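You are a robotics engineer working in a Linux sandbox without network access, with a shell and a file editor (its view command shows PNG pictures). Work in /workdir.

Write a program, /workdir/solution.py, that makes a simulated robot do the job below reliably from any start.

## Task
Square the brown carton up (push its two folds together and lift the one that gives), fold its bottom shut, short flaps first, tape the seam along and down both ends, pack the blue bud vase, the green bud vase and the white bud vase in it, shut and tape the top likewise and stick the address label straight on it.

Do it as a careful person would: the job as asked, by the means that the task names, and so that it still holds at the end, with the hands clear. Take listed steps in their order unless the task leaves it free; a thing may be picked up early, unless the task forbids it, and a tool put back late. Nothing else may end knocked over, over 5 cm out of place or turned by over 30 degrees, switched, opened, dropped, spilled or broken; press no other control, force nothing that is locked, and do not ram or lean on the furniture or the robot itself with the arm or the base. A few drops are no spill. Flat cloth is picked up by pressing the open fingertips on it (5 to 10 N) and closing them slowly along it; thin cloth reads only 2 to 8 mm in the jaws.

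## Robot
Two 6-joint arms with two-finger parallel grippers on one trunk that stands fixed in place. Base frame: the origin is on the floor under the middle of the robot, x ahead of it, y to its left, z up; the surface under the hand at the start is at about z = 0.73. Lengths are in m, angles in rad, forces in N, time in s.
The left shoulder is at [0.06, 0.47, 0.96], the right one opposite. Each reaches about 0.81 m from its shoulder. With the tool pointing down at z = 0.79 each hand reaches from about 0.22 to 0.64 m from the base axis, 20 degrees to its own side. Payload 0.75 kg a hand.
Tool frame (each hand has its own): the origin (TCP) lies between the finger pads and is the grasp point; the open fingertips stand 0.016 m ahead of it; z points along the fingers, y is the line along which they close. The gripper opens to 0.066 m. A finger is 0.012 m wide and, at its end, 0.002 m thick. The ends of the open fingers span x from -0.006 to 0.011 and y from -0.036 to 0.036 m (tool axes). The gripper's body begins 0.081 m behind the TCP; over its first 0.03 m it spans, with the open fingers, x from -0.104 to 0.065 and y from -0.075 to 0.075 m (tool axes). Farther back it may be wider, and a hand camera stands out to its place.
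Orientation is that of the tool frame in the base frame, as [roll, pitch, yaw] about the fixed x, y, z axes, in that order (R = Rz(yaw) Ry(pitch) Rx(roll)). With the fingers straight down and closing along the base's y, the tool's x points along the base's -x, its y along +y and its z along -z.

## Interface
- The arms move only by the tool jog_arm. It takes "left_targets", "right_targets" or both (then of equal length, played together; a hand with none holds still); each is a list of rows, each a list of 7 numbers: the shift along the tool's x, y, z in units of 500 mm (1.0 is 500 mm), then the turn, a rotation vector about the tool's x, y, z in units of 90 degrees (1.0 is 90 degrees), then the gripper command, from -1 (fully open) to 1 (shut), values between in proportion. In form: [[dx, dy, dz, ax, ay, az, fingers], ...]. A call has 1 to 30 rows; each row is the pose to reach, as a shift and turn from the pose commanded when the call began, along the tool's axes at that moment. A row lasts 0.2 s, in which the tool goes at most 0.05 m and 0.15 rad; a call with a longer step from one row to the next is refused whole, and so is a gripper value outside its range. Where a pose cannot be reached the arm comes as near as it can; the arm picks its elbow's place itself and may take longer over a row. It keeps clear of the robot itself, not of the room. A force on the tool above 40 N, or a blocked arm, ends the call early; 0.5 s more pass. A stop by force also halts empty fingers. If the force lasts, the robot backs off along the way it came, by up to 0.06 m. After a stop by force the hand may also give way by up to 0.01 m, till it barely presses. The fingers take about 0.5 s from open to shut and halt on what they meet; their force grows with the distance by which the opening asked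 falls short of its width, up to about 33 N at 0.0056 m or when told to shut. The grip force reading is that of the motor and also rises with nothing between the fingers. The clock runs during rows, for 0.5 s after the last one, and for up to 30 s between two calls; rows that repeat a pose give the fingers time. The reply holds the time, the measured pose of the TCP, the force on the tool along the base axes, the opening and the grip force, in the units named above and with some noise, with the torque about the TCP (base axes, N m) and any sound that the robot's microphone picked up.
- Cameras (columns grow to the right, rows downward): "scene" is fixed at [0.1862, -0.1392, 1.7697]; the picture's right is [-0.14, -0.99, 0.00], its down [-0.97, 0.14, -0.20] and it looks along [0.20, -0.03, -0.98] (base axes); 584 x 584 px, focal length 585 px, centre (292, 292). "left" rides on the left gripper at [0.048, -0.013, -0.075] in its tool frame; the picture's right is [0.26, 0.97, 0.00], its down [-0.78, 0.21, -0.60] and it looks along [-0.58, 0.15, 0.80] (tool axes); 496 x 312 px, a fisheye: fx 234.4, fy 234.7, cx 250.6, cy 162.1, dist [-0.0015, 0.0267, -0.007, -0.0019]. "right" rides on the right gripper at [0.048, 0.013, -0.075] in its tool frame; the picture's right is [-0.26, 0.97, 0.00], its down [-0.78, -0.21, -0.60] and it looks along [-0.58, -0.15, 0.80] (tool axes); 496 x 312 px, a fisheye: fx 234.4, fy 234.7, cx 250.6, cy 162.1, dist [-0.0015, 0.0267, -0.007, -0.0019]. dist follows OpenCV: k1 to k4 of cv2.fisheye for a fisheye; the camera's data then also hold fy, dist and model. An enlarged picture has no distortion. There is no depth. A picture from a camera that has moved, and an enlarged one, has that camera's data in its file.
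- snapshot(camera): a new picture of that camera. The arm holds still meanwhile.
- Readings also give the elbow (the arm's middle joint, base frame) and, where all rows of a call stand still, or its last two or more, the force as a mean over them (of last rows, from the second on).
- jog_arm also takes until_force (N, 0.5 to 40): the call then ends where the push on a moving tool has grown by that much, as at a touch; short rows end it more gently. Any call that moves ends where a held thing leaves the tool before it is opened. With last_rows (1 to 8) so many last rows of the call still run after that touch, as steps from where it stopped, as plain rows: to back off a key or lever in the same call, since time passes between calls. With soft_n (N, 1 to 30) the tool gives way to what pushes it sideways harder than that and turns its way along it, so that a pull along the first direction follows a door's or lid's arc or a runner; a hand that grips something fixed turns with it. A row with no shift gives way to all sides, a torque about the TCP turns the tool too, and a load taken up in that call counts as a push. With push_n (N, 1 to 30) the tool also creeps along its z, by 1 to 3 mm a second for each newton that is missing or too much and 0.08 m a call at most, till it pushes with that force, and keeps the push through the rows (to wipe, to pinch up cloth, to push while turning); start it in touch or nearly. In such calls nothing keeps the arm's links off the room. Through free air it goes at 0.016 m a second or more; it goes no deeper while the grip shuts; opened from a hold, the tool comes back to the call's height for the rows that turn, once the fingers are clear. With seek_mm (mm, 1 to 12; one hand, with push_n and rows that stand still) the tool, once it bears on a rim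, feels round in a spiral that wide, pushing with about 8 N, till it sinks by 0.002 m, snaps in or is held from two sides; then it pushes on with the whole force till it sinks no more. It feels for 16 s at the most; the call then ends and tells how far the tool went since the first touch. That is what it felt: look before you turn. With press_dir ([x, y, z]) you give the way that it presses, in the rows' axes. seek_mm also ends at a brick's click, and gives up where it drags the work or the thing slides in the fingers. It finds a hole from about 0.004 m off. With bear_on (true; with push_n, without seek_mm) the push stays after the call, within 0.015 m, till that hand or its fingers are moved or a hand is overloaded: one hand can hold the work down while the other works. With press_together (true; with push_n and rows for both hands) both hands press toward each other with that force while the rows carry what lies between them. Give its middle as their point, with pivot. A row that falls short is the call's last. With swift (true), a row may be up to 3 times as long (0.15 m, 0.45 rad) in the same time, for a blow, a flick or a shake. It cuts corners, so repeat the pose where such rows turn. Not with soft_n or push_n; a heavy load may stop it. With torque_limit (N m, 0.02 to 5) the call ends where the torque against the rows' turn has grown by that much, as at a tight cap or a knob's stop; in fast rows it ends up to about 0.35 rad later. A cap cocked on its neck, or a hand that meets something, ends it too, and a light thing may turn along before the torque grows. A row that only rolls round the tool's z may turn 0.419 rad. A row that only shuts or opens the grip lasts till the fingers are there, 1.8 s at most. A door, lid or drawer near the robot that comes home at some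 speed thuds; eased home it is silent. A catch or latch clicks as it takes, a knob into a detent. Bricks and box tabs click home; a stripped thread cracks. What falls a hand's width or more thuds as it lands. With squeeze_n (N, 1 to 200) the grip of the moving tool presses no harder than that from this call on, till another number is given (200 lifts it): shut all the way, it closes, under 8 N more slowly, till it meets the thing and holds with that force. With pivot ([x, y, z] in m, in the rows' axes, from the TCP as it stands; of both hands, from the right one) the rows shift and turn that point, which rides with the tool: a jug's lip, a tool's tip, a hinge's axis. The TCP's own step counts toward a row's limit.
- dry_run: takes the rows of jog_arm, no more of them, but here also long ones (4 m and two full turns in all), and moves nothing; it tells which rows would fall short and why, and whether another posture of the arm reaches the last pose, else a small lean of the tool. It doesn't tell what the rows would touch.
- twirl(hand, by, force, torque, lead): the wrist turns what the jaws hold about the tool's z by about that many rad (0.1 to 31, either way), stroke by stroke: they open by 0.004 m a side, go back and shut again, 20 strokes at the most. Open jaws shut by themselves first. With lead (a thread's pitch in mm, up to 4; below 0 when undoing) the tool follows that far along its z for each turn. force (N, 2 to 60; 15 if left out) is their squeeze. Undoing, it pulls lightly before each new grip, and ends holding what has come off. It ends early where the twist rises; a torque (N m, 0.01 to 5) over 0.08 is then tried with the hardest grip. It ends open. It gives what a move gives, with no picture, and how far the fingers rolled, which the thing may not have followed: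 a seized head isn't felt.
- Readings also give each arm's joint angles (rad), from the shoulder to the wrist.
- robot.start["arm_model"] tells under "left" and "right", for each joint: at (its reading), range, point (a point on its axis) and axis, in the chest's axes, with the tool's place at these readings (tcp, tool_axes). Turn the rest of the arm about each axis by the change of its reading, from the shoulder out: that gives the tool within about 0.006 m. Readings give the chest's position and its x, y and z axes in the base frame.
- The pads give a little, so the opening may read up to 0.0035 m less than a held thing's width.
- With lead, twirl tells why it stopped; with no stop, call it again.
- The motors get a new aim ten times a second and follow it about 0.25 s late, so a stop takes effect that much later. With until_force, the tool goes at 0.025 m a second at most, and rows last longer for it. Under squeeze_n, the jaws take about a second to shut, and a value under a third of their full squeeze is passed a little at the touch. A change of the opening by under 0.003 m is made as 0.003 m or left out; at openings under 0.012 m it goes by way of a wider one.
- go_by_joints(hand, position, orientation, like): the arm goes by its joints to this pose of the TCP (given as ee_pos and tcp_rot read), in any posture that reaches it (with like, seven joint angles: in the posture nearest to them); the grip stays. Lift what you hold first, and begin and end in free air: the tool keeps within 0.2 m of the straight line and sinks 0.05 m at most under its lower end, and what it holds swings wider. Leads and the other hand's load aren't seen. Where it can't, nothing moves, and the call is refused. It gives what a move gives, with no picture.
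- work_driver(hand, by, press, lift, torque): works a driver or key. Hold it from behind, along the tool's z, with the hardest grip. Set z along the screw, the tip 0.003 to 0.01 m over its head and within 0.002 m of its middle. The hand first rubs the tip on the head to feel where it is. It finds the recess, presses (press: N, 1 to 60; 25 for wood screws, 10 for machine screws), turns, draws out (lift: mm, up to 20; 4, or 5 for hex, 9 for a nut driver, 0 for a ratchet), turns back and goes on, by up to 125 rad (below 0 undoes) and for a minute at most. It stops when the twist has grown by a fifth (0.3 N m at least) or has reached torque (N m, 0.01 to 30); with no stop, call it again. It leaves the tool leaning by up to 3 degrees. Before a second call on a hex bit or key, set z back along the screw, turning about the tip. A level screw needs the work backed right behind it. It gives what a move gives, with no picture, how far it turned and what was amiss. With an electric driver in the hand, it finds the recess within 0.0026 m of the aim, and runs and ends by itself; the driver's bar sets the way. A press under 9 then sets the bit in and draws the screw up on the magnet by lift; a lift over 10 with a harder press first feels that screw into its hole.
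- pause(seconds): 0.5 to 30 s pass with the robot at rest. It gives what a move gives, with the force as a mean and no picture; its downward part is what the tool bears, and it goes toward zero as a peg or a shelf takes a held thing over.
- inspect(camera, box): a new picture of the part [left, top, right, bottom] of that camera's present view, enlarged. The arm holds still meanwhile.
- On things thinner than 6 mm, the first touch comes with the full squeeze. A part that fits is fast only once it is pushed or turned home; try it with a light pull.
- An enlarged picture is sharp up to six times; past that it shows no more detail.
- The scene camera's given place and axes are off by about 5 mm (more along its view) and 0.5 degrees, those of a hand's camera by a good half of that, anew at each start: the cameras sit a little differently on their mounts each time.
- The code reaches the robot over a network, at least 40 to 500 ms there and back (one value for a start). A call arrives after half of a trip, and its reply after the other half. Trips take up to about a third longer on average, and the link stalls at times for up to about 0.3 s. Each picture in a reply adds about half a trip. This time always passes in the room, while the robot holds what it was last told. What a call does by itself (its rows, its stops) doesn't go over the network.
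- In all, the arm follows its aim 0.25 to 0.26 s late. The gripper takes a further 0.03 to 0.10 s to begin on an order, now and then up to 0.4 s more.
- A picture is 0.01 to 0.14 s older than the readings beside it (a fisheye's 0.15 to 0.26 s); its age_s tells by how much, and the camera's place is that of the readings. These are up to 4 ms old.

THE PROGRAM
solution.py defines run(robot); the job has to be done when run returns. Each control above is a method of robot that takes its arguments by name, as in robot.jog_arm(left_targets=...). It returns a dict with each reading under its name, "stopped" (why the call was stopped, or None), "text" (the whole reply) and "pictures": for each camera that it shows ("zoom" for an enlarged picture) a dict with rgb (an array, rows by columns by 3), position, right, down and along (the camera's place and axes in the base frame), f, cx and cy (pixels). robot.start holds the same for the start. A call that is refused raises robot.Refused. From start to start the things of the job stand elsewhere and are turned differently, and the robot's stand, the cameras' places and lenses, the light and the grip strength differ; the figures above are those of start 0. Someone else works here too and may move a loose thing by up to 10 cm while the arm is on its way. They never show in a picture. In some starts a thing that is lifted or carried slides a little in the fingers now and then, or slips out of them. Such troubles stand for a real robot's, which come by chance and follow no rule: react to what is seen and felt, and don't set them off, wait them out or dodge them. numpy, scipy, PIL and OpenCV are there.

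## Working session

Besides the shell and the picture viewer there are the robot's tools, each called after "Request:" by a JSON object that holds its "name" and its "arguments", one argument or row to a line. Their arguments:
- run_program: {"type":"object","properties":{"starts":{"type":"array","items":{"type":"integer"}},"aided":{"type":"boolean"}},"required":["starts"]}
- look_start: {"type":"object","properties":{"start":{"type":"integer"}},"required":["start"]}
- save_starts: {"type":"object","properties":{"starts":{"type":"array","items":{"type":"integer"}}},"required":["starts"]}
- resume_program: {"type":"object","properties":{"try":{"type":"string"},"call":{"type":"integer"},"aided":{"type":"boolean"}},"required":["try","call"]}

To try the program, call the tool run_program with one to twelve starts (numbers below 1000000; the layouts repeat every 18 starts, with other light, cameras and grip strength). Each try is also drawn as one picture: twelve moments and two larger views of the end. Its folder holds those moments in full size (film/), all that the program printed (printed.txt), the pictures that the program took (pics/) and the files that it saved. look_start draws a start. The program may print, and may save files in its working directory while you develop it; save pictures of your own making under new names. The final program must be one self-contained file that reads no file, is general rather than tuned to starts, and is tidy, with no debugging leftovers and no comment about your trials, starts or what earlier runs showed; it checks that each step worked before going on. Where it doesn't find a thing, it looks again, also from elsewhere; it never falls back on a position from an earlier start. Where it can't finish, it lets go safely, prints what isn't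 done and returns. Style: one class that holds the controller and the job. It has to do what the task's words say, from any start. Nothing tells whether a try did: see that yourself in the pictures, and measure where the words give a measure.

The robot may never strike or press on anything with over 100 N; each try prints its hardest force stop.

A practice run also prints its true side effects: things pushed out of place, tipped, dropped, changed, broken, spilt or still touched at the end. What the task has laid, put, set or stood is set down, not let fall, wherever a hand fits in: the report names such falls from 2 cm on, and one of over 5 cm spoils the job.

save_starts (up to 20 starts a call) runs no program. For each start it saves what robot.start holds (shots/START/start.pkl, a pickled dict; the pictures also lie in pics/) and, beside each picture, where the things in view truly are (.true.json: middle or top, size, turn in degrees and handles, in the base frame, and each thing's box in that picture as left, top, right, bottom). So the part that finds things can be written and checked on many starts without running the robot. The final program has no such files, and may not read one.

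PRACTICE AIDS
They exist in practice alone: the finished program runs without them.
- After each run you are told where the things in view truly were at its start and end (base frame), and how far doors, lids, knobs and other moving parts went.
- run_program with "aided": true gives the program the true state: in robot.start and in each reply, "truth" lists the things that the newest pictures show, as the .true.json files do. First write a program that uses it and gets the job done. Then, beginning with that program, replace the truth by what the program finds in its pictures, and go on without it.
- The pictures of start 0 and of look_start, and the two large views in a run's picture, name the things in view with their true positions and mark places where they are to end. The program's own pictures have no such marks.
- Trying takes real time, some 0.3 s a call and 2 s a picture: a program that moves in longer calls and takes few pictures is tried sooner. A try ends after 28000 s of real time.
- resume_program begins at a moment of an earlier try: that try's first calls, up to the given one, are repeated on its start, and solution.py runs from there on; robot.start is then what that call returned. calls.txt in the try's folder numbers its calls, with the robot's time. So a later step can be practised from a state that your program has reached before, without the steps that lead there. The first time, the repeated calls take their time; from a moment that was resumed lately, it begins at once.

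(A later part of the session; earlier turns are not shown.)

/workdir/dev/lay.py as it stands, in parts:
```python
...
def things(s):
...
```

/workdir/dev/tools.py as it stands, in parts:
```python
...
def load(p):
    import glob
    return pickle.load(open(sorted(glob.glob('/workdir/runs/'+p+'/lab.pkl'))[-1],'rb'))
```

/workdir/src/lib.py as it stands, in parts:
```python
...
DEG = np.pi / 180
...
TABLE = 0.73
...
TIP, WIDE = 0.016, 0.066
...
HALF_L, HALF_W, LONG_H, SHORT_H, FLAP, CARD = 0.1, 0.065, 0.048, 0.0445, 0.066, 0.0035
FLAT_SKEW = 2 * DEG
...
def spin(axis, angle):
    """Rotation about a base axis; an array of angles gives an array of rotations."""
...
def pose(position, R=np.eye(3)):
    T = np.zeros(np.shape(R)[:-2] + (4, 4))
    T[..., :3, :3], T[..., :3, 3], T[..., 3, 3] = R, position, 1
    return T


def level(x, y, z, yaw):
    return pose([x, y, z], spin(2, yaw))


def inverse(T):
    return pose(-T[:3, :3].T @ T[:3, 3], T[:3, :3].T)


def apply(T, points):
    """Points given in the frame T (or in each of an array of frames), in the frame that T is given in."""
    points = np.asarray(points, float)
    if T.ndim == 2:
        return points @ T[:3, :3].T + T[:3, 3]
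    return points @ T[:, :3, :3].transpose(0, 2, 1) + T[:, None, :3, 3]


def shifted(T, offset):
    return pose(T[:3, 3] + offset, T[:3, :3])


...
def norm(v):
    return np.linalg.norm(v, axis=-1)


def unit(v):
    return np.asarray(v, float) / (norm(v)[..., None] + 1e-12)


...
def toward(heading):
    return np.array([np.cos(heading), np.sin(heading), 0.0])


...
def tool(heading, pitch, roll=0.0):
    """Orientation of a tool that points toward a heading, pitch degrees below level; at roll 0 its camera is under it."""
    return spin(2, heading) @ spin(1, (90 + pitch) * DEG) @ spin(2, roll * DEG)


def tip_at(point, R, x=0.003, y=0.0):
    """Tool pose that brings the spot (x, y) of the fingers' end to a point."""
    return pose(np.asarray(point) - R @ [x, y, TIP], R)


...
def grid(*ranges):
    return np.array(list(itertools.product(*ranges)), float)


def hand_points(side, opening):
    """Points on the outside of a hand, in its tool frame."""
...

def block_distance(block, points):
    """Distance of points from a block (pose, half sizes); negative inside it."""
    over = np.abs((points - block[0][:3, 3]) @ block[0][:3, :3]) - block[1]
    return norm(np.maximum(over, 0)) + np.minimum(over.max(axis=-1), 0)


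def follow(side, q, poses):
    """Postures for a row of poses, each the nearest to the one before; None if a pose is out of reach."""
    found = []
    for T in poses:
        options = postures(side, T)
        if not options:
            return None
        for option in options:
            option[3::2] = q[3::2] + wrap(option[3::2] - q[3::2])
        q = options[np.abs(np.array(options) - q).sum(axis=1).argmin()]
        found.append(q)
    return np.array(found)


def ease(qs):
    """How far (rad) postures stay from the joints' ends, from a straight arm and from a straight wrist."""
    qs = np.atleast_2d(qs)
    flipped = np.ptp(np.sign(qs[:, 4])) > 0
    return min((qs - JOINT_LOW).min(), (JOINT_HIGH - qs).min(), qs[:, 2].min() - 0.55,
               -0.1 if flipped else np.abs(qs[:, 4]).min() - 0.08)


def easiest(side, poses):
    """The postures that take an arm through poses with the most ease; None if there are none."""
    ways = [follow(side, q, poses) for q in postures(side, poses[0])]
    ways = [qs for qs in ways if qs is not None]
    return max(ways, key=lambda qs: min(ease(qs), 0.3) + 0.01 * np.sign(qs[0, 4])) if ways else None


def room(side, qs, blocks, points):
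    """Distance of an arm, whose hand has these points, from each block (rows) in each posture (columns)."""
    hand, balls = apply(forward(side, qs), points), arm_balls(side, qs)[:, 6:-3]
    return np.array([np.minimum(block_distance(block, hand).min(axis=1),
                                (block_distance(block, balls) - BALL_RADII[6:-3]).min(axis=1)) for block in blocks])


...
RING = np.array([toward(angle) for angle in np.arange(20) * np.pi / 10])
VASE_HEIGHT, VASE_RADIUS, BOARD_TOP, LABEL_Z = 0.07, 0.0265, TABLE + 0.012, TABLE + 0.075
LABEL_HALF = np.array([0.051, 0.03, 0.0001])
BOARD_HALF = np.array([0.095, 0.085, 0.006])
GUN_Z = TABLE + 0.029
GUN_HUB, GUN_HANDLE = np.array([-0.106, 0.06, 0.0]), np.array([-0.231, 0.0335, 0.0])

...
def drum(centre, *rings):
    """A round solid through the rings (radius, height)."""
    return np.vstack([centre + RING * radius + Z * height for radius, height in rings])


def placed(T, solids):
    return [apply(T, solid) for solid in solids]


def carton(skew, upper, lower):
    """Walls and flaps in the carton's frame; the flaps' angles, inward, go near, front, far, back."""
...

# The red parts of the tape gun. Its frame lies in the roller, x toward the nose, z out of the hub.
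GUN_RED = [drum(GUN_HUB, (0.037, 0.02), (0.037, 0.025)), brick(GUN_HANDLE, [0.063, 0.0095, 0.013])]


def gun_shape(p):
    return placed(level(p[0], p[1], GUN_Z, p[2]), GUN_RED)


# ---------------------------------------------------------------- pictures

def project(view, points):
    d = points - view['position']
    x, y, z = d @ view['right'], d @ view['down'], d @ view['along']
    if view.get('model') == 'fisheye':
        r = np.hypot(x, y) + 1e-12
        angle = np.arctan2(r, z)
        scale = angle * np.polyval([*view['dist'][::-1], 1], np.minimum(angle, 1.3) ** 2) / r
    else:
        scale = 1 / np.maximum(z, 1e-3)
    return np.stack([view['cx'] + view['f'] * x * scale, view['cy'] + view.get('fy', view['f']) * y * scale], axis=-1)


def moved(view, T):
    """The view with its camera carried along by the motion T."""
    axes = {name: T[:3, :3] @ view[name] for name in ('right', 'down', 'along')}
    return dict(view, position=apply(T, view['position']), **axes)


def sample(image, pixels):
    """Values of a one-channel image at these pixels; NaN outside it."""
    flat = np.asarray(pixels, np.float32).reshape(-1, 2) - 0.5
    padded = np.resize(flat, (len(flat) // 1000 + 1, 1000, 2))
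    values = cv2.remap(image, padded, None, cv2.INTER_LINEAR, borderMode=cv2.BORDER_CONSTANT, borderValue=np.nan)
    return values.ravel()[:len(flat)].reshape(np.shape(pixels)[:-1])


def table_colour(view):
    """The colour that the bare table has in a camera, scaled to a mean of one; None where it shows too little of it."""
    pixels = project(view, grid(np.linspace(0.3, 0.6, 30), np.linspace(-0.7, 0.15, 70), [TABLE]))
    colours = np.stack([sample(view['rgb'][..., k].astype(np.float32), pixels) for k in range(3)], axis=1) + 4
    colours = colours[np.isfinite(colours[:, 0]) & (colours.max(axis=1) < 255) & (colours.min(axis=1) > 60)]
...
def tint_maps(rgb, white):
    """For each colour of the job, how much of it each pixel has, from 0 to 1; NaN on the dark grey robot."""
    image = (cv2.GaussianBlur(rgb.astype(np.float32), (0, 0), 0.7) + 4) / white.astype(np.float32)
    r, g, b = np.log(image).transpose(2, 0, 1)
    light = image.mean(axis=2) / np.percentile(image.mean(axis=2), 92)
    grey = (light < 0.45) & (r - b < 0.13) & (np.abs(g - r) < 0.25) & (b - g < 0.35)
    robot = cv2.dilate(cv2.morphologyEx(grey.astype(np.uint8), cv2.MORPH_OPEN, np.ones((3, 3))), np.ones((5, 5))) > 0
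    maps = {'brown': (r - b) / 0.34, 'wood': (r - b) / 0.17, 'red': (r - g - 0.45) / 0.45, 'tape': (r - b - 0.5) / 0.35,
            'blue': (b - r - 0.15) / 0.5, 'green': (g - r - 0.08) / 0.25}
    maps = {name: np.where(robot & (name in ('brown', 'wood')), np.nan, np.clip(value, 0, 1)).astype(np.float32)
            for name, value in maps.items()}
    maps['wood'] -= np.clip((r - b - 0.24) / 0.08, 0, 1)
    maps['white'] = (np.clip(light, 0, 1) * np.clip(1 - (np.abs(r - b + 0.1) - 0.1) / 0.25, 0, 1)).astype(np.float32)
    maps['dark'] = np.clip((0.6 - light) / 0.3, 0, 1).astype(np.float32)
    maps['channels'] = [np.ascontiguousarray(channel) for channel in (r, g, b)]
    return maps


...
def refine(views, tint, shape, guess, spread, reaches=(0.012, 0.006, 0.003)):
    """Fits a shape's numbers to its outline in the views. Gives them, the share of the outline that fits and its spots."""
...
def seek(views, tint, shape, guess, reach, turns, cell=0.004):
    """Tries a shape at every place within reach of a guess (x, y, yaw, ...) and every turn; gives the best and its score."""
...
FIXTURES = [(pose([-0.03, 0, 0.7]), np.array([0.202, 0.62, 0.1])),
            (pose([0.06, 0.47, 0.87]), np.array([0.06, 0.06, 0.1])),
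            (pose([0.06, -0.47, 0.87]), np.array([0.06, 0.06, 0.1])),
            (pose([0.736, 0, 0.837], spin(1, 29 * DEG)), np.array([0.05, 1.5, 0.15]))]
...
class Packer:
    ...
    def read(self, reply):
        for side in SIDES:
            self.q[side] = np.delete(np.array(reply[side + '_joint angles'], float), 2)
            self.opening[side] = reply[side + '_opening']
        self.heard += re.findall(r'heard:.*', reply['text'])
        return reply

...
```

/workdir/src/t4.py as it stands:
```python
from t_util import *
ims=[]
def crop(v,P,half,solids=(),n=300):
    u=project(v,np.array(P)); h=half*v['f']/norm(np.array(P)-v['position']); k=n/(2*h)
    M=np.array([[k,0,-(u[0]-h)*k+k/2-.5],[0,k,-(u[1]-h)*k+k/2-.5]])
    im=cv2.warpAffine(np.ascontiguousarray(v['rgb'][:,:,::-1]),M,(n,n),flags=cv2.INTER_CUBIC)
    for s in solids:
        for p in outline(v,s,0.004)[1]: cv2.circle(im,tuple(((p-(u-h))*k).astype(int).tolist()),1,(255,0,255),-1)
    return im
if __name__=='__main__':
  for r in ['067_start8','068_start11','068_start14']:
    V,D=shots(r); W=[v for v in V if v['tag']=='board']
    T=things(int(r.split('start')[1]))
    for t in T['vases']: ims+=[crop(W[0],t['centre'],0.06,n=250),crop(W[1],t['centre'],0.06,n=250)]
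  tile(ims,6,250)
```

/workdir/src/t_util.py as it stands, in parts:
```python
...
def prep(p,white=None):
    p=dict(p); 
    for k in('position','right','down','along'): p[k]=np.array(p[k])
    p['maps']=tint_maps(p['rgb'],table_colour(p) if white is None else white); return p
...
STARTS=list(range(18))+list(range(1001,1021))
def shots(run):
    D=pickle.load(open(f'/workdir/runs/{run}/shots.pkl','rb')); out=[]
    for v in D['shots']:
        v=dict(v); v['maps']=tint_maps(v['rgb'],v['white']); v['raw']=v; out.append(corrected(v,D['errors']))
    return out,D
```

View /workdir/view/a.png

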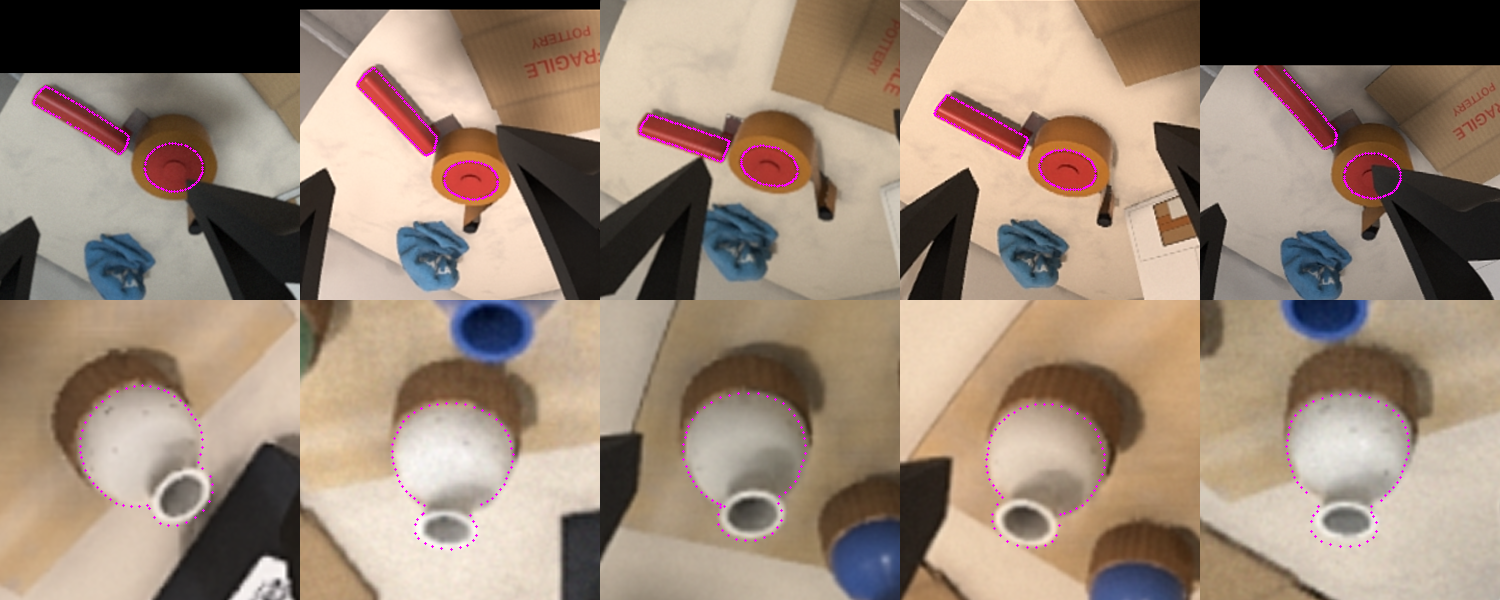

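```bash
cd /workdir/src; python3 - <<'EOF'
s=open('1_base.py').read()
i=s.index('def block_distance'); j=s.index('def follow')
s=s[:i]+'''def block_distance(block, points):
    """Distance of points from a block (pose, half sizes, or radius and half height); negative inside it."""
    local = (points - block[0][:3, 3]) @ block[0][:3, :3]
    if len(block[1]) == 2:
        local = np.stack([norm(local[..., :2]), local[..., 2]], axis=-1)
    over = np.abs(local) - block[1]
    return norm(np.maximum(over, 0)) + np.minimum(over.max(axis=-1), 0)


'''+s[j:]
open('1_base.py','w').write(s)

s=open('2_models.py').read()
s=s.replace("GUN_HUB, GUN_HANDLE = np.array([-0.106, 0.06, 0.0]), np.array([-0.231, 0.0335, 0.0])","GUN_HUB, GUN_HANDLE = np.array([-0.106, 0.06, 0.0]), np.array([-0.229, 0.0335, 0.0015])")
i=s.index('# The red parts')
s=s[:i]+'''# The red parts of the tape gun. Its frame lies in the roller, x toward the nose, z out of the hub.
GUN_RED = [drum(GUN_HUB, (0.0363, 0.024), (0.0363, 0.027)),
           GUN_HANDLE + drum(0 * Z, (1, -1), (1, 1))[::2, ::-1] * [0.0625, 0.0102, 0.0145]]


def gun_shape(p):
    return placed(level(p[0], p[1], GUN_Z, p[2]), GUN_RED)


GLAZE = [drum(0 * Z, (0.0215, 0.025), (0.0232, 0.032), (0.0208, 0.042), (0.0143, 0.051), (0.008, 0.056)),
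         drum(0 * Z, (0.0088, 0.056), (0.0088, 0.064)), drum(0 * Z, (0.0112, 0.0685), (0.0112, 0.07))]


def vase_shape(p):
    """The glazed part of a vase whose foot is at p; below it is a brown sleeve."""
    return placed(pose(p), GLAZE)


def vase_blocks(foot):
    return [(pose(foot + 0.022 * Z), (VASE_RADIUS, 0.022)), (pose(foot + 0.055 * Z), (0.014, 0.015))]


def board_blocks(p):
    return [(level(p[0], p[1], TABLE + BOARD_HALF[2], p[2]), BOARD_HALF)]


def feeder_blocks(p):
    frame = level(p[0], p[1], LABEL_Z, p[2])
    return [(frame @ pose([0.032, 0, -0.0375]), (0.06, 0.06, 0.0375)), (frame, LABEL_HALF)]


def gun_blocks(p):
    frame = level(p[0], p[1], GUN_Z, p[2])
    return [(frame @ pose(GUN_HUB), (0.056, 0.03)), (frame @ pose([-0.22, 0.03, 0]), (0.075, 0.018, 0.03)),
            (frame @ pose([-0.03, 0.01, 0]), (0.045, 0.028, 0.03))]


def carton_blocks(solids, frame):
    """A block round the carton's solids, along the axes of a frame."""
    corners = apply(inverse(frame), np.vstack(solids))
    return [(frame @ pose((corners.min(axis=0) + corners.max(axis=0)) / 2), np.ptp(corners, axis=0) / 2)]


'''
open('2_models.py','w').write(s)

s=open('3_vision.py').read()
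s=s.replace("""    maps['white'] = (np.clip(light, 0, 1) * np.clip(1 - (np.abs(r - b + 0.1) - 0.1) / 0.25, 0, 1)).astype(np.float32)
    maps['dark'] = np.clip((0.6 - light) / 0.3, 0, 1).astype(np.float32)
    maps['channels'] = [np.ascontiguousarray(channel) for channel in (r, g, b)]
""","""    plain = np.clip(1 - (np.abs(r - b + 0.1) - 0.12) / 0.22, 0, 1) * np.clip((0.25 - g + r) / 0.15, 0, 1)
    maps['white'] = (plain * np.clip((light - 0.25) / 0.2, 0, 1)).astype(np.float32)
    maps['paper'] = (plain * np.clip((light - 0.15) / 0.7, 0, 1)).astype(np.float32)
""")
s=s.rstrip('\n')+'''


def seek_vase(views, colour, centre, reach, height, cell=0.003):
    """Tries a vase at every place within reach: glaze must show above and the brown sleeve round it. Gives foot and score."""
    axis = np.arange(-reach, reach + cell / 2, cell)
    feet = grid(centre[0] + axis, centre[1] + axis, [0])
    feet[:, 2] = height(feet)
    glaze = np.vstack([RING[::4] * 0.017 + 0.036 * Z, RING[2::4] * 0.01 + 0.044 * Z])
    scores = []
    for view in views:
        facing = RING[RING @ unit((view['position'] - centre) * [1, 1, 0]) > -0.2]
        sleeve = np.vstack([facing * 0.026 + 0.022 * Z, facing[::2] * 0.0265 + 0.012 * Z])
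        inner, outer, brown = (sample(view['maps'][tint], project(view, feet[:, None] + spots)).mean(axis=1)
                               for tint, spots in ((colour, glaze), (colour, sleeve), ('brown', sleeve)))
        scores.append((inner - outer) * (0.3 + 0.7 * brown))
    scores = np.nansum(scores, axis=0) / np.maximum(np.isfinite(scores).sum(axis=0), min(2, len(views)))
    return feet[scores.argmax()], scores.max()


'''
open('3_vision.py','w').write(s)
EOF
cat >> 5_moves.py <<'EOF'
def spare(points, blocks):
    return min(block_distance(block, points).min() for block in blocks)


def leeway(side, poses, opening, blocks):
    """How much an arm has to spare along poses, among the blocks and in its joints (a radian counts as 0.1 m)."""
    qs = easiest(side, poses)
    if qs is None:
        return -1.0
    return min(0.1 * ease(qs), room(side, qs, blocks, hand_points(side, opening)).min())


def best_of(candidates, margins):
    """The candidate whose least margin is the greatest, and that margin."""
    best = (None, -np.inf)
    for candidate in candidates:
        least = np.inf
        for margin in margins(candidate):
            least = min(least, margin)
            if least <= best[1]:
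                break
        else:
            best = (candidate, least)
    return best


# Squaring. The floor frame lies on the table under the lower long wall; x runs from the left fold to the right one.

def floor_frame(place):
    skew = place[3] if len(place) > 3 else FLAT_SKEW
    return level(*(place[:2] - HALF_W * np.cos(skew) * toward(place[2])[:2]), TABLE, place[2])


def backstop(u, height):
    """The shut left hand behind the left fold."""
    return tip_at([u, 0, height], tool(0, 56, -90), 0.002)


def lifter(u, height, v=0.0):
    """The open right hand with its lower fingertip at the right fold."""
    return tip_at([u, v, height], tool(np.pi, 72, 90), 0.002, -WIDE / 2)


def raising(degrees, slack=0.0):
    """The right hand on the arc that the right fold takes as the carton opens."""
    radius = 2 * HALF_W + slack - np.interp(degrees, [8, 20, 45, 70, 90, 110, 130], [23, 14, 9, 7, 6, 5, 2]) / 1000
    return lifter(0.0985 + radius * np.cos(degrees * DEG), CARD + radius * np.sin(degrees * DEG), -0.003 * np.cos(degrees * DEG))


def dragging(place, height):
    """The open right hand upright on the flat carton."""
    return level(*place[:2], TABLE, place[2]) @ tip_at([0.025, 0, height], tool(np.pi / 2, 90))


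def pinching(hinge, heading, pitch):
    """The right hand on a long flap that points toward it."""
    R = tool(heading, pitch, -90)
    return pose(hinge - R[:, 2] * (0.022 + TIP), R)


FLAT_POINTS = grid(np.linspace(-0.165, 0.165, 12), np.linspace(-0.114, 0.114, 9), [0.006])
LEANING_POINTS = grid(np.linspace(0, 0.13, 8), np.linspace(-0.114, 0.114, 11), [0]) @ spin(1, 140 * DEG) + [-0.103, 0, 0]


def squaring_margins(place, site, blocks):
    """Yields the margins (m) that dragging the flat carton from its place to a site and squaring it there would have."""
    G = floor_frame(site)
    yield 0.03 - 0.01 * norm(site[:2] - place[:2]) - 0.002 * abs(site[2] - place[2])
    flat = apply(level(*site[:2], TABLE, site[2]), FLAT_POINTS)
    yield min(flat[:, 0].min() - 0.22, apply(G, [[-0.115, 0, 0], [0.25, 0, 0]])[:, 0].min() - 0.29)
    yield spare(np.vstack([flat, apply(G, LEANING_POINTS)]), blocks)
    yield leeway('left', [G @ backstop(u, h) for u, h in ((-0.115, 0.03), (-0.115, 0), (-0.1, 0), (-0.12, 0.1))], 0, blocks)
    yield leeway('right', [G @ lifter(0.255, 0)] + [G @ raising(a) for a in range(20, 141, 20)], WIDE, blocks)
    hinge, heading = apply(G, [0, -LONG_H, 0.135]), site[2] + np.pi / 2
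    yield leeway('right', [pinching(hinge - toward(heading) * back, heading, 30) for back in (0.05, 0)], WIDE, blocks)
    way = [spare(apply(level(*p[:2], TABLE, p[2]), FLAT_POINTS), blocks) for p in np.linspace(place, site, 6)]
    yield min(way) if min(way) < way[0] - 0.002 else np.inf


def plan_squaring(place, blocks):
    sites = grid(np.arange(0.36, 0.5, 0.015), np.arange(-0.4, -0.1, 0.015), np.arange(-130, -39, 7.5) * DEG)
    sites = sites[np.argsort(norm((sites - [0.42, -0.24, -1.4]) * [1, 1, 0.1]))]
    return best_of([place, *sites], lambda site: squaring_margins(place, site, blocks))


EOF
cat [0-8]_*.py > lib.py; cat > t6.py <<'EOF'
from t_util import *
print(tool(np.pi,72,90)[2,1], apply(pose([0,0,0]),LEANING_POINTS)[[0,-1]])
GUNS={8:(0.424,-0.506,9),3:(0.47,-0.57,-10),7:(0.433,-0.633,11)}
def world(s):
    T=things(s); c=T['brown carton']; place=np.r_[np.array(c['centre'][:2])+0.065*toward(c['yaw']*DEG)[:2],c['yaw']*DEG]
    b=T['vase board']; l=T['address label']; B={'board':board_blocks([*b['centre'][:2],b['yaw']*DEG]),'feeder':feeder_blocks([*l['centre'][:2],(l['yaw']+90)*DEG])}
    for k,v in enumerate(T['vases']): B[k]=vase_blocks(np.r_[v['centre'][:2],BOARD_TOP])
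    g=T.get('red tape gun'); g=(*g['centre'][:2],g['yaw']) if g else GUNS.get(s)
    if g: B['gun']=gun_blocks([*(np.array(g[:2])-(spin(2,g[2]*DEG)@[-0.1415,0.051,0])[:2]),g[2]*DEG])
    return place,B,T
if __name__=='__main__':
  for s in range(18):
    place,B,T=world(s); blocks=sum(B.values(),[])+FIXTURES; t0=time.time()
    site,m=plan_squaring(place,blocks); print(s,place[:2],round(place[2]/DEG),'->',site[:2],round(site[2]/DEG),np.array(list(squaring_margins(place,site,blocks))),'%.1fs'%(time.time()-t0))
EOF
python3 t6.py
cat > t7.py <<'EOF'
from t4 import *
RUNS=['067_start8','068_start3','068_start11','068_start7','068_start14']
for r in RUNS:
    V,D=shots(r); T=things(int(r.split('start')[1])); W=[v for v in V if v['tag'] in('board',)]; t0=time.time()
    b,sc=seek(W,'wood',board_shape,[0.38,0.08,0],0.22,np.arange(0,180,5)*DEG); b,share,n=refine(W,'wood',board_shape,b,[.02,.02,.1]); print(r,'board',((b[:2]-T['vase board']['centre'][:2])*1e3).round(),round(sc,2),round(share,2),end=' | ')
    for c in('blue','green','white'):
        f,sc=seek_vase(W,c,np.r_[b[:2],0.76],0.2,lambda p:np.where(block_distance(board_blocks(b)[0],p+Z*(TABLE+0.006))<0,BOARD_TOP,TABLE))
        p,share,n=refine(W,c,vase_shape,f,[.01,.01,.002],(0.006,0.003)); print(c,min(((p[:2]-t['centre'][:2])*1e3 for t in T['vases']),key=norm).round(),round(sc,2),round(share,2),end=' ')
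    W=[v for v in V if v['tag'] in('board','label')]
    l,sc=seek(W,'paper',label_shape,[0.53,0.05,0],0.25,np.arange(-60,61,5)*DEG); l,share,n=refine(W,'paper',label_shape,l,[.02,.02,.1],(0.006,0.003)); t=T['address label']
    print('| label',((l[:2]-t['centre'][:2])*1e3).round(),round(l[2]/DEG-t['yaw']-90),round(sc,2),round(share,2),'%.1fs'%(time.time()-t0))
for s in STARTS:
    v=prep(pickle.load(open(f'../shots/{s}/start.pkl','rb'))['pictures']['scene']); T=things(s%18); t=T['address label']
    l,sc=seek([v],'paper',label_shape,[0.53,0.05,0],0.25,np.arange(-60,61,5)*DEG); print(s,int(norm(l[:2]-t['centre'][:2])*1e3),round(sc,2),end='; ')
EOF
python3 t7.py
```

```text
0.3090169943749475 [[-0.103 -0.114  0.   ]
 [-0.203  0.114  0.084]]
0 [ 0.412 -0.296] -92 -> [ 0.36  -0.325] -85 [0.029 0.012 0.002 0.001 0.06  0.039   inf] 1.3s
1 [ 0.432 -0.264] -123 -> [ 0.39  -0.265] -78 [0.028 0.023 0.051 0.024 0.068 0.046   inf] 0.9s
2 [ 0.482 -0.271] -89 -> [ 0.39  -0.295] -78 [0.029 0.023 0.01  0.014 0.068 0.036   inf] 1.1s
3 [ 0.466 -0.319] -109 -> [ 0.405 -0.22 ] -55 [ 0.027 -0.003 -0.006 -0.004  0.046  0.019 -0.006] 1.5s
4 [ 0.446 -0.34 ] -113 -> [ 0.42  -0.325] -70 [ 0.028  0.036 -0.004 -0.004  0.055 -0.006    inf] 1.2s
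5 [ 0.386 -0.19 ] -96 -> [ 0.405 -0.235] -78 [0.029 0.038 0.065 0.029 0.066 0.053 0.068] 0.3s
6 [ 0.484 -0.259] -99 -> [ 0.435 -0.265] -63 [0.028 0.038 0.009 0.016 0.011 0.014   inf] 1.3s
7 [ 0.375 -0.308] -107 -> [ 0.39 -0.31] -70 [0.029 0.006 0.013 0.012 0.01  0.009   inf] 1.3s
8 [ 0.41  -0.191] -82 -> [ 0.36  -0.235] -92 [0.029 0.019 0.031 0.017 0.024 0.048 0.031] 1.4s
9 [ 0.444 -0.138] -104 -> [ 0.39 -0.22] -85 [0.028 0.042 0.08  0.031 0.056 0.053   inf] 0.5s
10 [ 0.38  -0.242] -77 -> [ 0.405 -0.25 ] -70 [0.029 0.021 0.027 0.022 0.06  0.038 0.051] 0.9s
11 [ 0.418 -0.392] -63 -> [ 0.375 -0.295] -78 [0.028 0.008 0.007 0.01  0.068 0.035 0.007] 1.0s
12 [ 0.406 -0.331] -46 -> [ 0.39 -0.31] -70 [0.029 0.006 0.006 0.008 0.062 0.009 0.01 ] 1.0s
13 [ 0.434 -0.246] -98 -> [ 0.405 -0.31 ] -70 [0.028 0.021 0.037 0.01  0.059 0.009   inf] 1.1s
14 [ 0.488 -0.272] -85 -> [ 0.435 -0.295] -78 [0.029 0.068 0.021 0.002 0.059 0.039   inf] 1.2s
15 [ 0.434 -0.283] -91 -> [ 0.405 -0.28 ] -70 [0.029 0.021 0.027 0.018 0.06  0.028 0.051] 1.0s
16 [ 0.42  -0.167] -125 -> [ 0.42 -0.25] -70 [0.027 0.036 0.036 0.025 0.056 0.039   inf] 0.9s
17 [ 0.495 -0.306] -77 -> [ 0.375 -0.25 ] -85 [0.028 0.027 0.064 0.026 0.056 0.049   inf] 0.9s
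067_start8 board [-3. -0.] 0.47 0.9 | blue [-3. -1.] 0.82 0.98 green [-4. -0.] 0.88 0.94 white [-3. -0.] 0.86 0.58 | label [-190.  -37.] -17 0.27 0.28 0.8s
068_start3 board [ 6. -2.] 0.51 0.85 | blue [ 5. -3.] 0.86 0.94 green [ 5. -2.] 0.85 0.94 white [ 4. -3.] 0.86 0.45 | label [ 6. -3.] 0 0.28 0.53 0.6s
068_start11 board [-1. -2.] 0.46 0.87 | blue [-0. -3.] 0.71 0.99 green [-1. -2.] 0.92 0.98 white [-1. -2.] 0.83 0.56 | label [-1. -3.] 0 0.26 0.52 0.8s
068_start7 board [ 4. -6.] 0.47 0.91 | blue [ 2. -7.] 0.8 0.88 green [ 5. -7.] 0.93 0.96 white [ 3. -5.] 0.88 0.62 | label [ 2. -9.] -1 0.3 0.63 0.8s
068_start14 board [-2.  2.] 0.48 0.86 | blue [-2.  2.] 0.87 0.98 green [-2.  1.] 0.89 0.92 white [-3.  1.] 0.83 0.43 | label [-1.  3.] 0 0.39 0.5 0.7s
0 5 0.48; 1 18 0.44; 2 8 0.39; 3 5 0.49; 4 4 0.47; 5 9 0.41; 6 184 0.35; 7 7 0.53; 8 4 0.42; 9 7 0.41; 10 116 0.38; 11 145 0.31; 12 15 0.43; 13 1 0.5; 14 20 0.68; 15 2 0.49; 16 6 0.46; 17 5 0.48; 1001 218 0.31; 1002 19 0.51; 1003 287 0.46; 1004 8 0.57; 1005 2 0.52; 1006 6 0.41; 1007 12 0.49; 1008 4 0.43; 1009 11 0.42; 1010 6 0.42; 1011 11 0.42; 1012 12 0.64; 1013 237 0.49; 1014 185 0.55; 1015 26 0.45; 1016 4 0.48; 1017 186 0.43; 1018 7 0.42; 1019 7 0.52; 1020 18 0.48; 
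```

```bash
cd /workdir/src; cat > t8.py <<'EOF'
from t6 import *
import lib
def bs(u,h,st): return tip_at([u,0,h],tool(st[0]*DEG,st[1],st[2]),0.002)
def margins(place,site,blocks,styles,edge,out=None):
    G = floor_frame(site)
    yield 0.03 - 0.01 * norm(site[:2] - place[:2]) - 0.002 * abs(site[2] - place[2])
    flat = apply(level(*site[:2], TABLE, site[2]), FLAT_POINTS)
    yield min(flat[:, 0].min() - edge+0.08, apply(G, [[-0.115, 0, 0], [0.25, 0, 0]])[:, 0].min() - edge+0.01)
    yield spare(np.vstack([flat, apply(G, LEANING_POINTS)]), blocks)
    L=[leeway('left', [G @ bs(u, h,st) for u, h in ((-0.115, 0.03), (-0.115, 0), (-0.1, 0), (-0.12, 0.1))], 0, blocks) for st in styles]
    if out is not None: st=styles[int(np.argmax(L))]; out.append(st); out.append(easiest('left',[G@bs(-0.1,0,st)])[0].round(2))
    yield max(L)
    yield leeway('right', [G @ lifter(0.255, 0)] + [G @ raising(a) for a in range(20, 141, 20)], WIDE, blocks)
    hinge, heading = apply(G, [0, -LONG_H, 0.135]), site[2] + np.pi / 2
    yield leeway('right', [pinching(hinge - toward(heading) * back, heading, 30) for back in (0.05, 0)], WIDE, blocks)
def front_edge(s):
    v=prep(pickle.load(open(f'../shots/{s}/start.pkl','rb'))['pictures']['scene']); xs=np.arange(0.15,0.4,0.005)
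    P=grid(xs,np.linspace(-0.5,0.1,30),[TABLE]); g=sample(v['rgb'][...,0].astype(np.float32),project(v,P)).reshape(len(xs),-1); pr=np.nanpercentile(g,70,axis=1)
    return xs[np.argmax(np.diff(pr))]+0.005
print([ (s,round(front_edge(s),3)) for s in range(18)])
for s in (0,3,4,7,11,12,13,14):
    place,B,T=world(s); blocks=sum(B.values(),[])+FIXTURES
    sites = grid(np.arange(0.33, 0.5, 0.015), np.arange(-0.4, -0.1, 0.015), np.arange(-110, -29, 7.5) * DEG)
    sites = sites[np.argsort(norm((sites - [0.42, -0.24, -1.4]) * [1, 1, 0.1]))]
    for styles,edge in (([(0,56,-90),(0,56,90)],0.29),([(d,p,r) for d,p in((0,56),(-20,52),(20,52)) for r in(-90,90)],0.29),([(0,56,-90),(0,56,90)],front_edge(s)),([(d,p,r) for d,p in((0,56),(-20,52),(20,52)) for r in(-90,90)],front_edge(s))):
        site,m=best_of(sites,lambda x:margins(place,x,blocks,styles,edge)); o=[]; M=np.array(list(margins(place,site,blocks,styles,edge,o)))
        print(s,len(styles),round(edge,2),site[:2],round(site[2]/DEG),M[1:],*o)
EOF
python3 t8.py
```

```text
0.3090169943749475 [[-0.103 -0.114  0.   ]
 [-0.203  0.114  0.084]]
[(0, np.float64(0.245)), (1, np.float64(0.295)), (2, np.float64(0.29)), (3, np.float64(0.29)), (4, np.float64(0.29)), (5, np.float64(0.235)), (6, np.float64(0.235)), (7, np.float64(0.24)), (8, np.float64(0.235)), (9, np.float64(0.245)), (10, np.float64(0.19)), (11, np.float64(0.195)), (12, np.float64(0.195)), (13, np.float64(0.24)), (14, np.float64(0.245)), (15, np.float64(0.195)), (16, np.float64(0.245)), (17, np.float64(0.295))]
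0 2 0.29 [ 0.405 -0.325] -72 [0.037 0.002 0.002 0.061 0.007] (0, 56, 90) [ 1.11  1.2   0.72  0.14  0.64 -1.81]
0 6 0.29 [ 0.345 -0.34 ] -88 [0.014 0.018 0.007 0.057 0.039] (20, 52, 90) [ 1.16  1.15  0.86  0.02  0.47 -1.6 ]
0 2 0.25 [ 0.345 -0.34 ] -80 [0.039 0.007 0.005 0.064 0.025] (0, 56, 90) [ 1.16  1.18  0.78  0.23  0.62 -1.96]
0 6 0.25 [ 0.33 -0.34] -88 [0.044 0.018 0.009 0.055 0.039] (20, 52, 90) [ 1.19  1.12  0.92 -0.02  0.44 -1.55]
3 2 0.29 [ 0.36 -0.31] -80 [ 0.009 -0.004 -0.005  0.005  0.035] (0, 56, -90) [1.1  1.08 0.97 0.32 0.54 1.05]
3 6 0.29 [ 0.33 -0.31] -88 [-0.001 -0.    -0.004  0.     0.047] (20, 52, -90) [1.16 1.02 1.14 0.03 0.32 1.52]
3 2 0.29 [ 0.36 -0.31] -80 [ 0.009 -0.004 -0.005  0.005  0.035] (0, 56, -90) [1.1  1.08 0.97 0.32 0.54 1.05]
3 6 0.29 [ 0.33 -0.31] -88 [-0.001 -0.    -0.004  0.     0.047] (20, 52, -90) [1.16 1.02 1.14 0.03 0.32 1.52]
4 2 0.29 [ 0.36 -0.34] -80 [ 0.009 -0.001  0.001  0.067  0.025] (0, 56, 90) [ 1.13  1.21  0.7   0.24  0.67 -1.98]
4 6 0.29 [ 0.36 -0.34] -88 [0.029 0.002 0.004 0.059 0.038] (20, 52, 90) [ 1.14  1.18  0.8   0.05  0.5  -1.64]
4 2 0.29 [ 0.36 -0.34] -80 [ 0.009 -0.001  0.001  0.067  0.025] (0, 56, 90) [ 1.13  1.21  0.7   0.24  0.67 -1.98]
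4 6 0.29 [ 0.36 -0.34] -88 [0.029 0.002 0.004 0.059 0.038] (20, 52, 90) [ 1.14  1.18  0.8   0.05  0.5  -1.64]
7 2 0.29 [ 0.36  -0.325] -80 [0.009 0.017 0.008 0.01  0.03 ] (0, 56, 90) [ 1.12  1.14  0.86  0.28  0.59 -2.03]
7 6 0.29 [ 0.36  -0.325] -80 [0.009 0.017 0.013 0.01  0.03 ] (20, 52, -90) [ 1.19  1.09  0.98 -0.22  0.42  1.88]
7 2 0.24 [ 0.375 -0.31 ] -72 [0.057 0.015 0.015 0.012 0.021] (0, 56, 90) [ 1.15  1.07  0.99  0.14  0.49 -1.79]
7 6 0.24 [ 0.345 -0.325] -80 [0.044 0.017 0.015 0.016 0.03 ] (20, 52, -90) [ 1.22  1.07  1.03 -0.27  0.4   1.95]
11 2 0.29 [ 0.36  -0.295] -80 [0.009 0.012 0.017 0.062 0.04 ] (0, 56, 90) [ 1.1   1.03  1.09  0.36  0.48 -2.15]
11 6 0.29 [ 0.36  -0.295] -80 [0.009 0.012 0.017 0.062 0.04 ] (0, 56, 90) [ 1.1   1.03  1.09  0.36  0.48 -2.15]
11 2 0.2 [ 0.345 -0.295] -80 [0.089 0.015 0.016 0.06  0.04 ] (0, 56, 90) [ 1.12  1.    1.14  0.36  0.45 -2.12]
11 6 0.2 [ 0.345 -0.295] -80 [0.089 0.015 0.016 0.06  0.04 ] (0, 56, 90) [ 1.12  1.    1.14  0.36  0.45 -2.12]
12 2 0.29 [ 0.36  -0.325] -80 [0.009 0.014 0.008 0.065 0.03 ] (0, 56, 90) [ 1.12  1.14  0.86  0.28  0.59 -2.03]
12 6 0.29 [ 0.36  -0.325] -80 [0.009 0.014 0.009 0.065 0.03 ] (20, 52, 90) [ 1.2   1.09  0.98 -0.23  0.42 -1.24]
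12 2 0.2 [ 0.345 -0.325] -80 [0.089 0.017 0.011 0.063 0.03 ] (0, 56, 90) [ 1.14  1.11  0.92  0.27  0.55 -2.01]
12 6 0.2 [ 0.345 -0.325] -80 [0.089 0.017 0.011 0.063 0.03 ] (0, 56, 90) [ 1.14  1.11  0.92  0.27  0.55 -2.01]
13 2 0.29 [ 0.39 -0.31] -72 [0.022 0.032 0.012 0.064 0.022] (0, 56, 90) [ 1.13  1.1   0.93  0.16  0.52 -1.82]
13 6 0.29 [ 0.39  -0.295] -72 [0.022 0.031 0.018 0.065 0.027] (20, 52, 90) [ 1.2   1.04  1.11 -0.46  0.39 -0.92]
13 2 0.24 [ 0.375 -0.295] -72 [0.057 0.018 0.017 0.068 0.026] (0, 56, -90) [1.13 1.02 1.09 0.18 0.44 1.3 ]
13 6 0.24 [ 0.39  -0.295] -72 [0.072 0.031 0.018 0.065 0.027] (20, 52, 90) [ 1.2   1.04  1.11 -0.46  0.39 -0.92]
14 2 0.29 [ 0.375 -0.325] -72 [0.007 0.018 0.002 0.067 0.007] (0, 56, 90) [ 1.16  1.13  0.86  0.11  0.56 -1.75]
14 6 0.29 [ 0.39 -0.31] -72 [0.022 0.019 0.009 0.064 0.022] (20, 52, 90) [ 1.21  1.09  0.99 -0.42  0.45 -0.96]
14 2 0.25 [ 0.36 -0.31] -72 [0.037 0.004 0.007 0.07  0.021] (0, 56, -90) [1.17 1.05 1.03 0.12 0.47 1.38]
14 6 0.25 [ 0.345 -0.34 ] -80 [0.039 0.017 0.009 0.064 0.025] (20, 52, -90) [ 1.22  1.13  0.91 -0.25  0.46  1.93]
```

```bash
cd /workdir/src; python3 - <<'EOF'
s=open('t8.py').read()
s=s[:s.index("print([ (s,round")]+'''
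for s in (0,2,3,4,6,7,11,12,13,14):
    place,B,T=world(s); yaw=T['vase board']['yaw']*DEG; d=max((toward(yaw+k*np.pi/2) for k in range(4)),key=lambda v:v[1])*0.042
    for k in ('board',0,1,2): B[k]=[(shifted(b[0],d),b[1]) for b in B[k]]
    blocks=sum(B.values(),[])+FIXTURES
    sites = grid(np.arange(0.33, 0.5, 0.015), np.arange(-0.4, -0.1, 0.015), np.arange(-110, -29, 7.5) * DEG)
    sites = sites[np.argsort(norm((sites - [0.42, -0.24, -1.4]) * [1, 1, 0.1]))]
    for styles,edge in (([(0,56,-90),(0,56,90)],0.29),([(d,p,r) for d,p in((0,56),(15,53)) for r in(-90,90)],front_edge(s))):
        site,m=best_of(sites,lambda x:margins(place,x,blocks,styles,edge)); o=[]; M=np.array(list(margins(place,site,blocks,styles,edge,o)))
        print(s,len(styles),round(edge,2),site[:2],round(site[2]/DEG),M[1:],*o)
'''
open('t8.py','w').write(s)
EOF
sed -i '/^print(tool/d' t6.py; python3 t8.py
```

```text
0 2 0.29 [ 0.39 -0.31] -72 [0.022 0.015 0.012 0.064 0.022] (0, 56, 90) [ 1.13  1.1   0.93  0.16  0.52 -1.82]
0 4 0.25 [ 0.345 -0.31 ] -80 [0.039 0.017 0.017 0.061 0.035] (0, 56, -90) [1.13 1.06 1.03 0.31 0.5  1.07]
2 2 0.29 [ 0.39 -0.28] -72 [0.022 0.028 0.022 0.065 0.032] (0, 56, 90) [ 1.1   1.    1.15  0.23  0.42 -1.91]
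2 4 0.29 [ 0.39 -0.28] -72 [0.022 0.028 0.022 0.065 0.032] (0, 56, 90) [ 1.1   1.    1.15  0.23  0.42 -1.91]
3 2 0.29 [ 0.36  -0.295] -80 [0.009 0.005 0.011 0.012 0.04 ] (0, 56, 90) [ 1.1   1.03  1.09  0.36  0.48 -2.15]
3 4 0.29 [ 0.375 -0.31 ] -80 [0.024 0.018 0.011 0.007 0.035] (15, 53, 90) [ 1.14  1.07  1.03 -0.01  0.4  -1.56]
4 2 0.29 [ 0.36  -0.325] -80 [0.009 0.01  0.008 0.065 0.03 ] (0, 56, 90) [ 1.12  1.14  0.86  0.28  0.59 -2.03]
4 4 0.29 [ 0.345 -0.325] -88 [0.014 0.019 0.011 0.055 0.044] (15, 53, 90) [ 1.13  1.1   0.96  0.18  0.45 -1.84]
6 2 0.29 [ 0.435 -0.235] -65 [0.052 0.013 0.018 0.016 0.038] (0, 56, 90) [ 1.06  0.93  1.3   0.14  0.32 -1.77]
6 4 0.24 [ 0.435 -0.235] -65 [0.107 0.013 0.018 0.016 0.038] (0, 56, 90) [ 1.06  0.93  1.3   0.14  0.32 -1.77]
7 2 0.29 [ 0.39  -0.295] -72 [0.022 0.023 0.017 0.02  0.027] (0, 56, -90) [1.11 1.05 1.04 0.2  0.47 1.26]
7 4 0.24 [ 0.375 -0.295] -72 [0.057 0.018 0.021 0.024 0.026] (15, 53, -90) [ 1.19  1.01  1.15 -0.33  0.36  2.03]
11 2 0.29 [ 0.36 -0.28] -80 [0.009 0.012 0.017 0.061 0.045] (0, 56, 90) [ 1.08  0.98  1.19  0.42  0.44 -2.21]
11 4 0.2 [ 0.375 -0.295] -72 [0.102 0.018 0.021 0.068 0.026] (15, 53, -90) [ 1.19  1.01  1.15 -0.33  0.36  2.03]
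12 2 0.29 [ 0.36  -0.295] -80 [0.009 0.012 0.017 0.062 0.04 ] (0, 56, 90) [ 1.1   1.03  1.09  0.36  0.48 -2.15]
12 4 0.2 [ 0.345 -0.295] -80 [0.089 0.017 0.017 0.06  0.04 ] (0, 56, -90) [1.11 1.01 1.13 0.36 0.45 1.01]
13 2 0.29 [ 0.39  -0.295] -72 [0.022 0.032 0.018 0.065 0.027] (0, 56, 90) [ 1.11  1.05  1.05  0.19  0.47 -1.86]
13 4 0.24 [ 0.36  -0.295] -80 [0.059 0.032 0.02  0.062 0.04 ] (0, 56, 90) [ 1.1   1.03  1.09  0.36  0.48 -2.15]
14 2 0.29 [ 0.405 -0.265] -65 [0.022 0.014 0.013 0.056 0.025] (0, 56, 90) [ 1.13  0.97  1.22  0.    0.36 -1.57]
14 4 0.25 [ 0.345 -0.31 ] -80 [0.039 0.017 0.016 0.061 0.035] (15, 53, -90) [ 1.18  1.02  1.12 -0.09  0.35  1.69]
```

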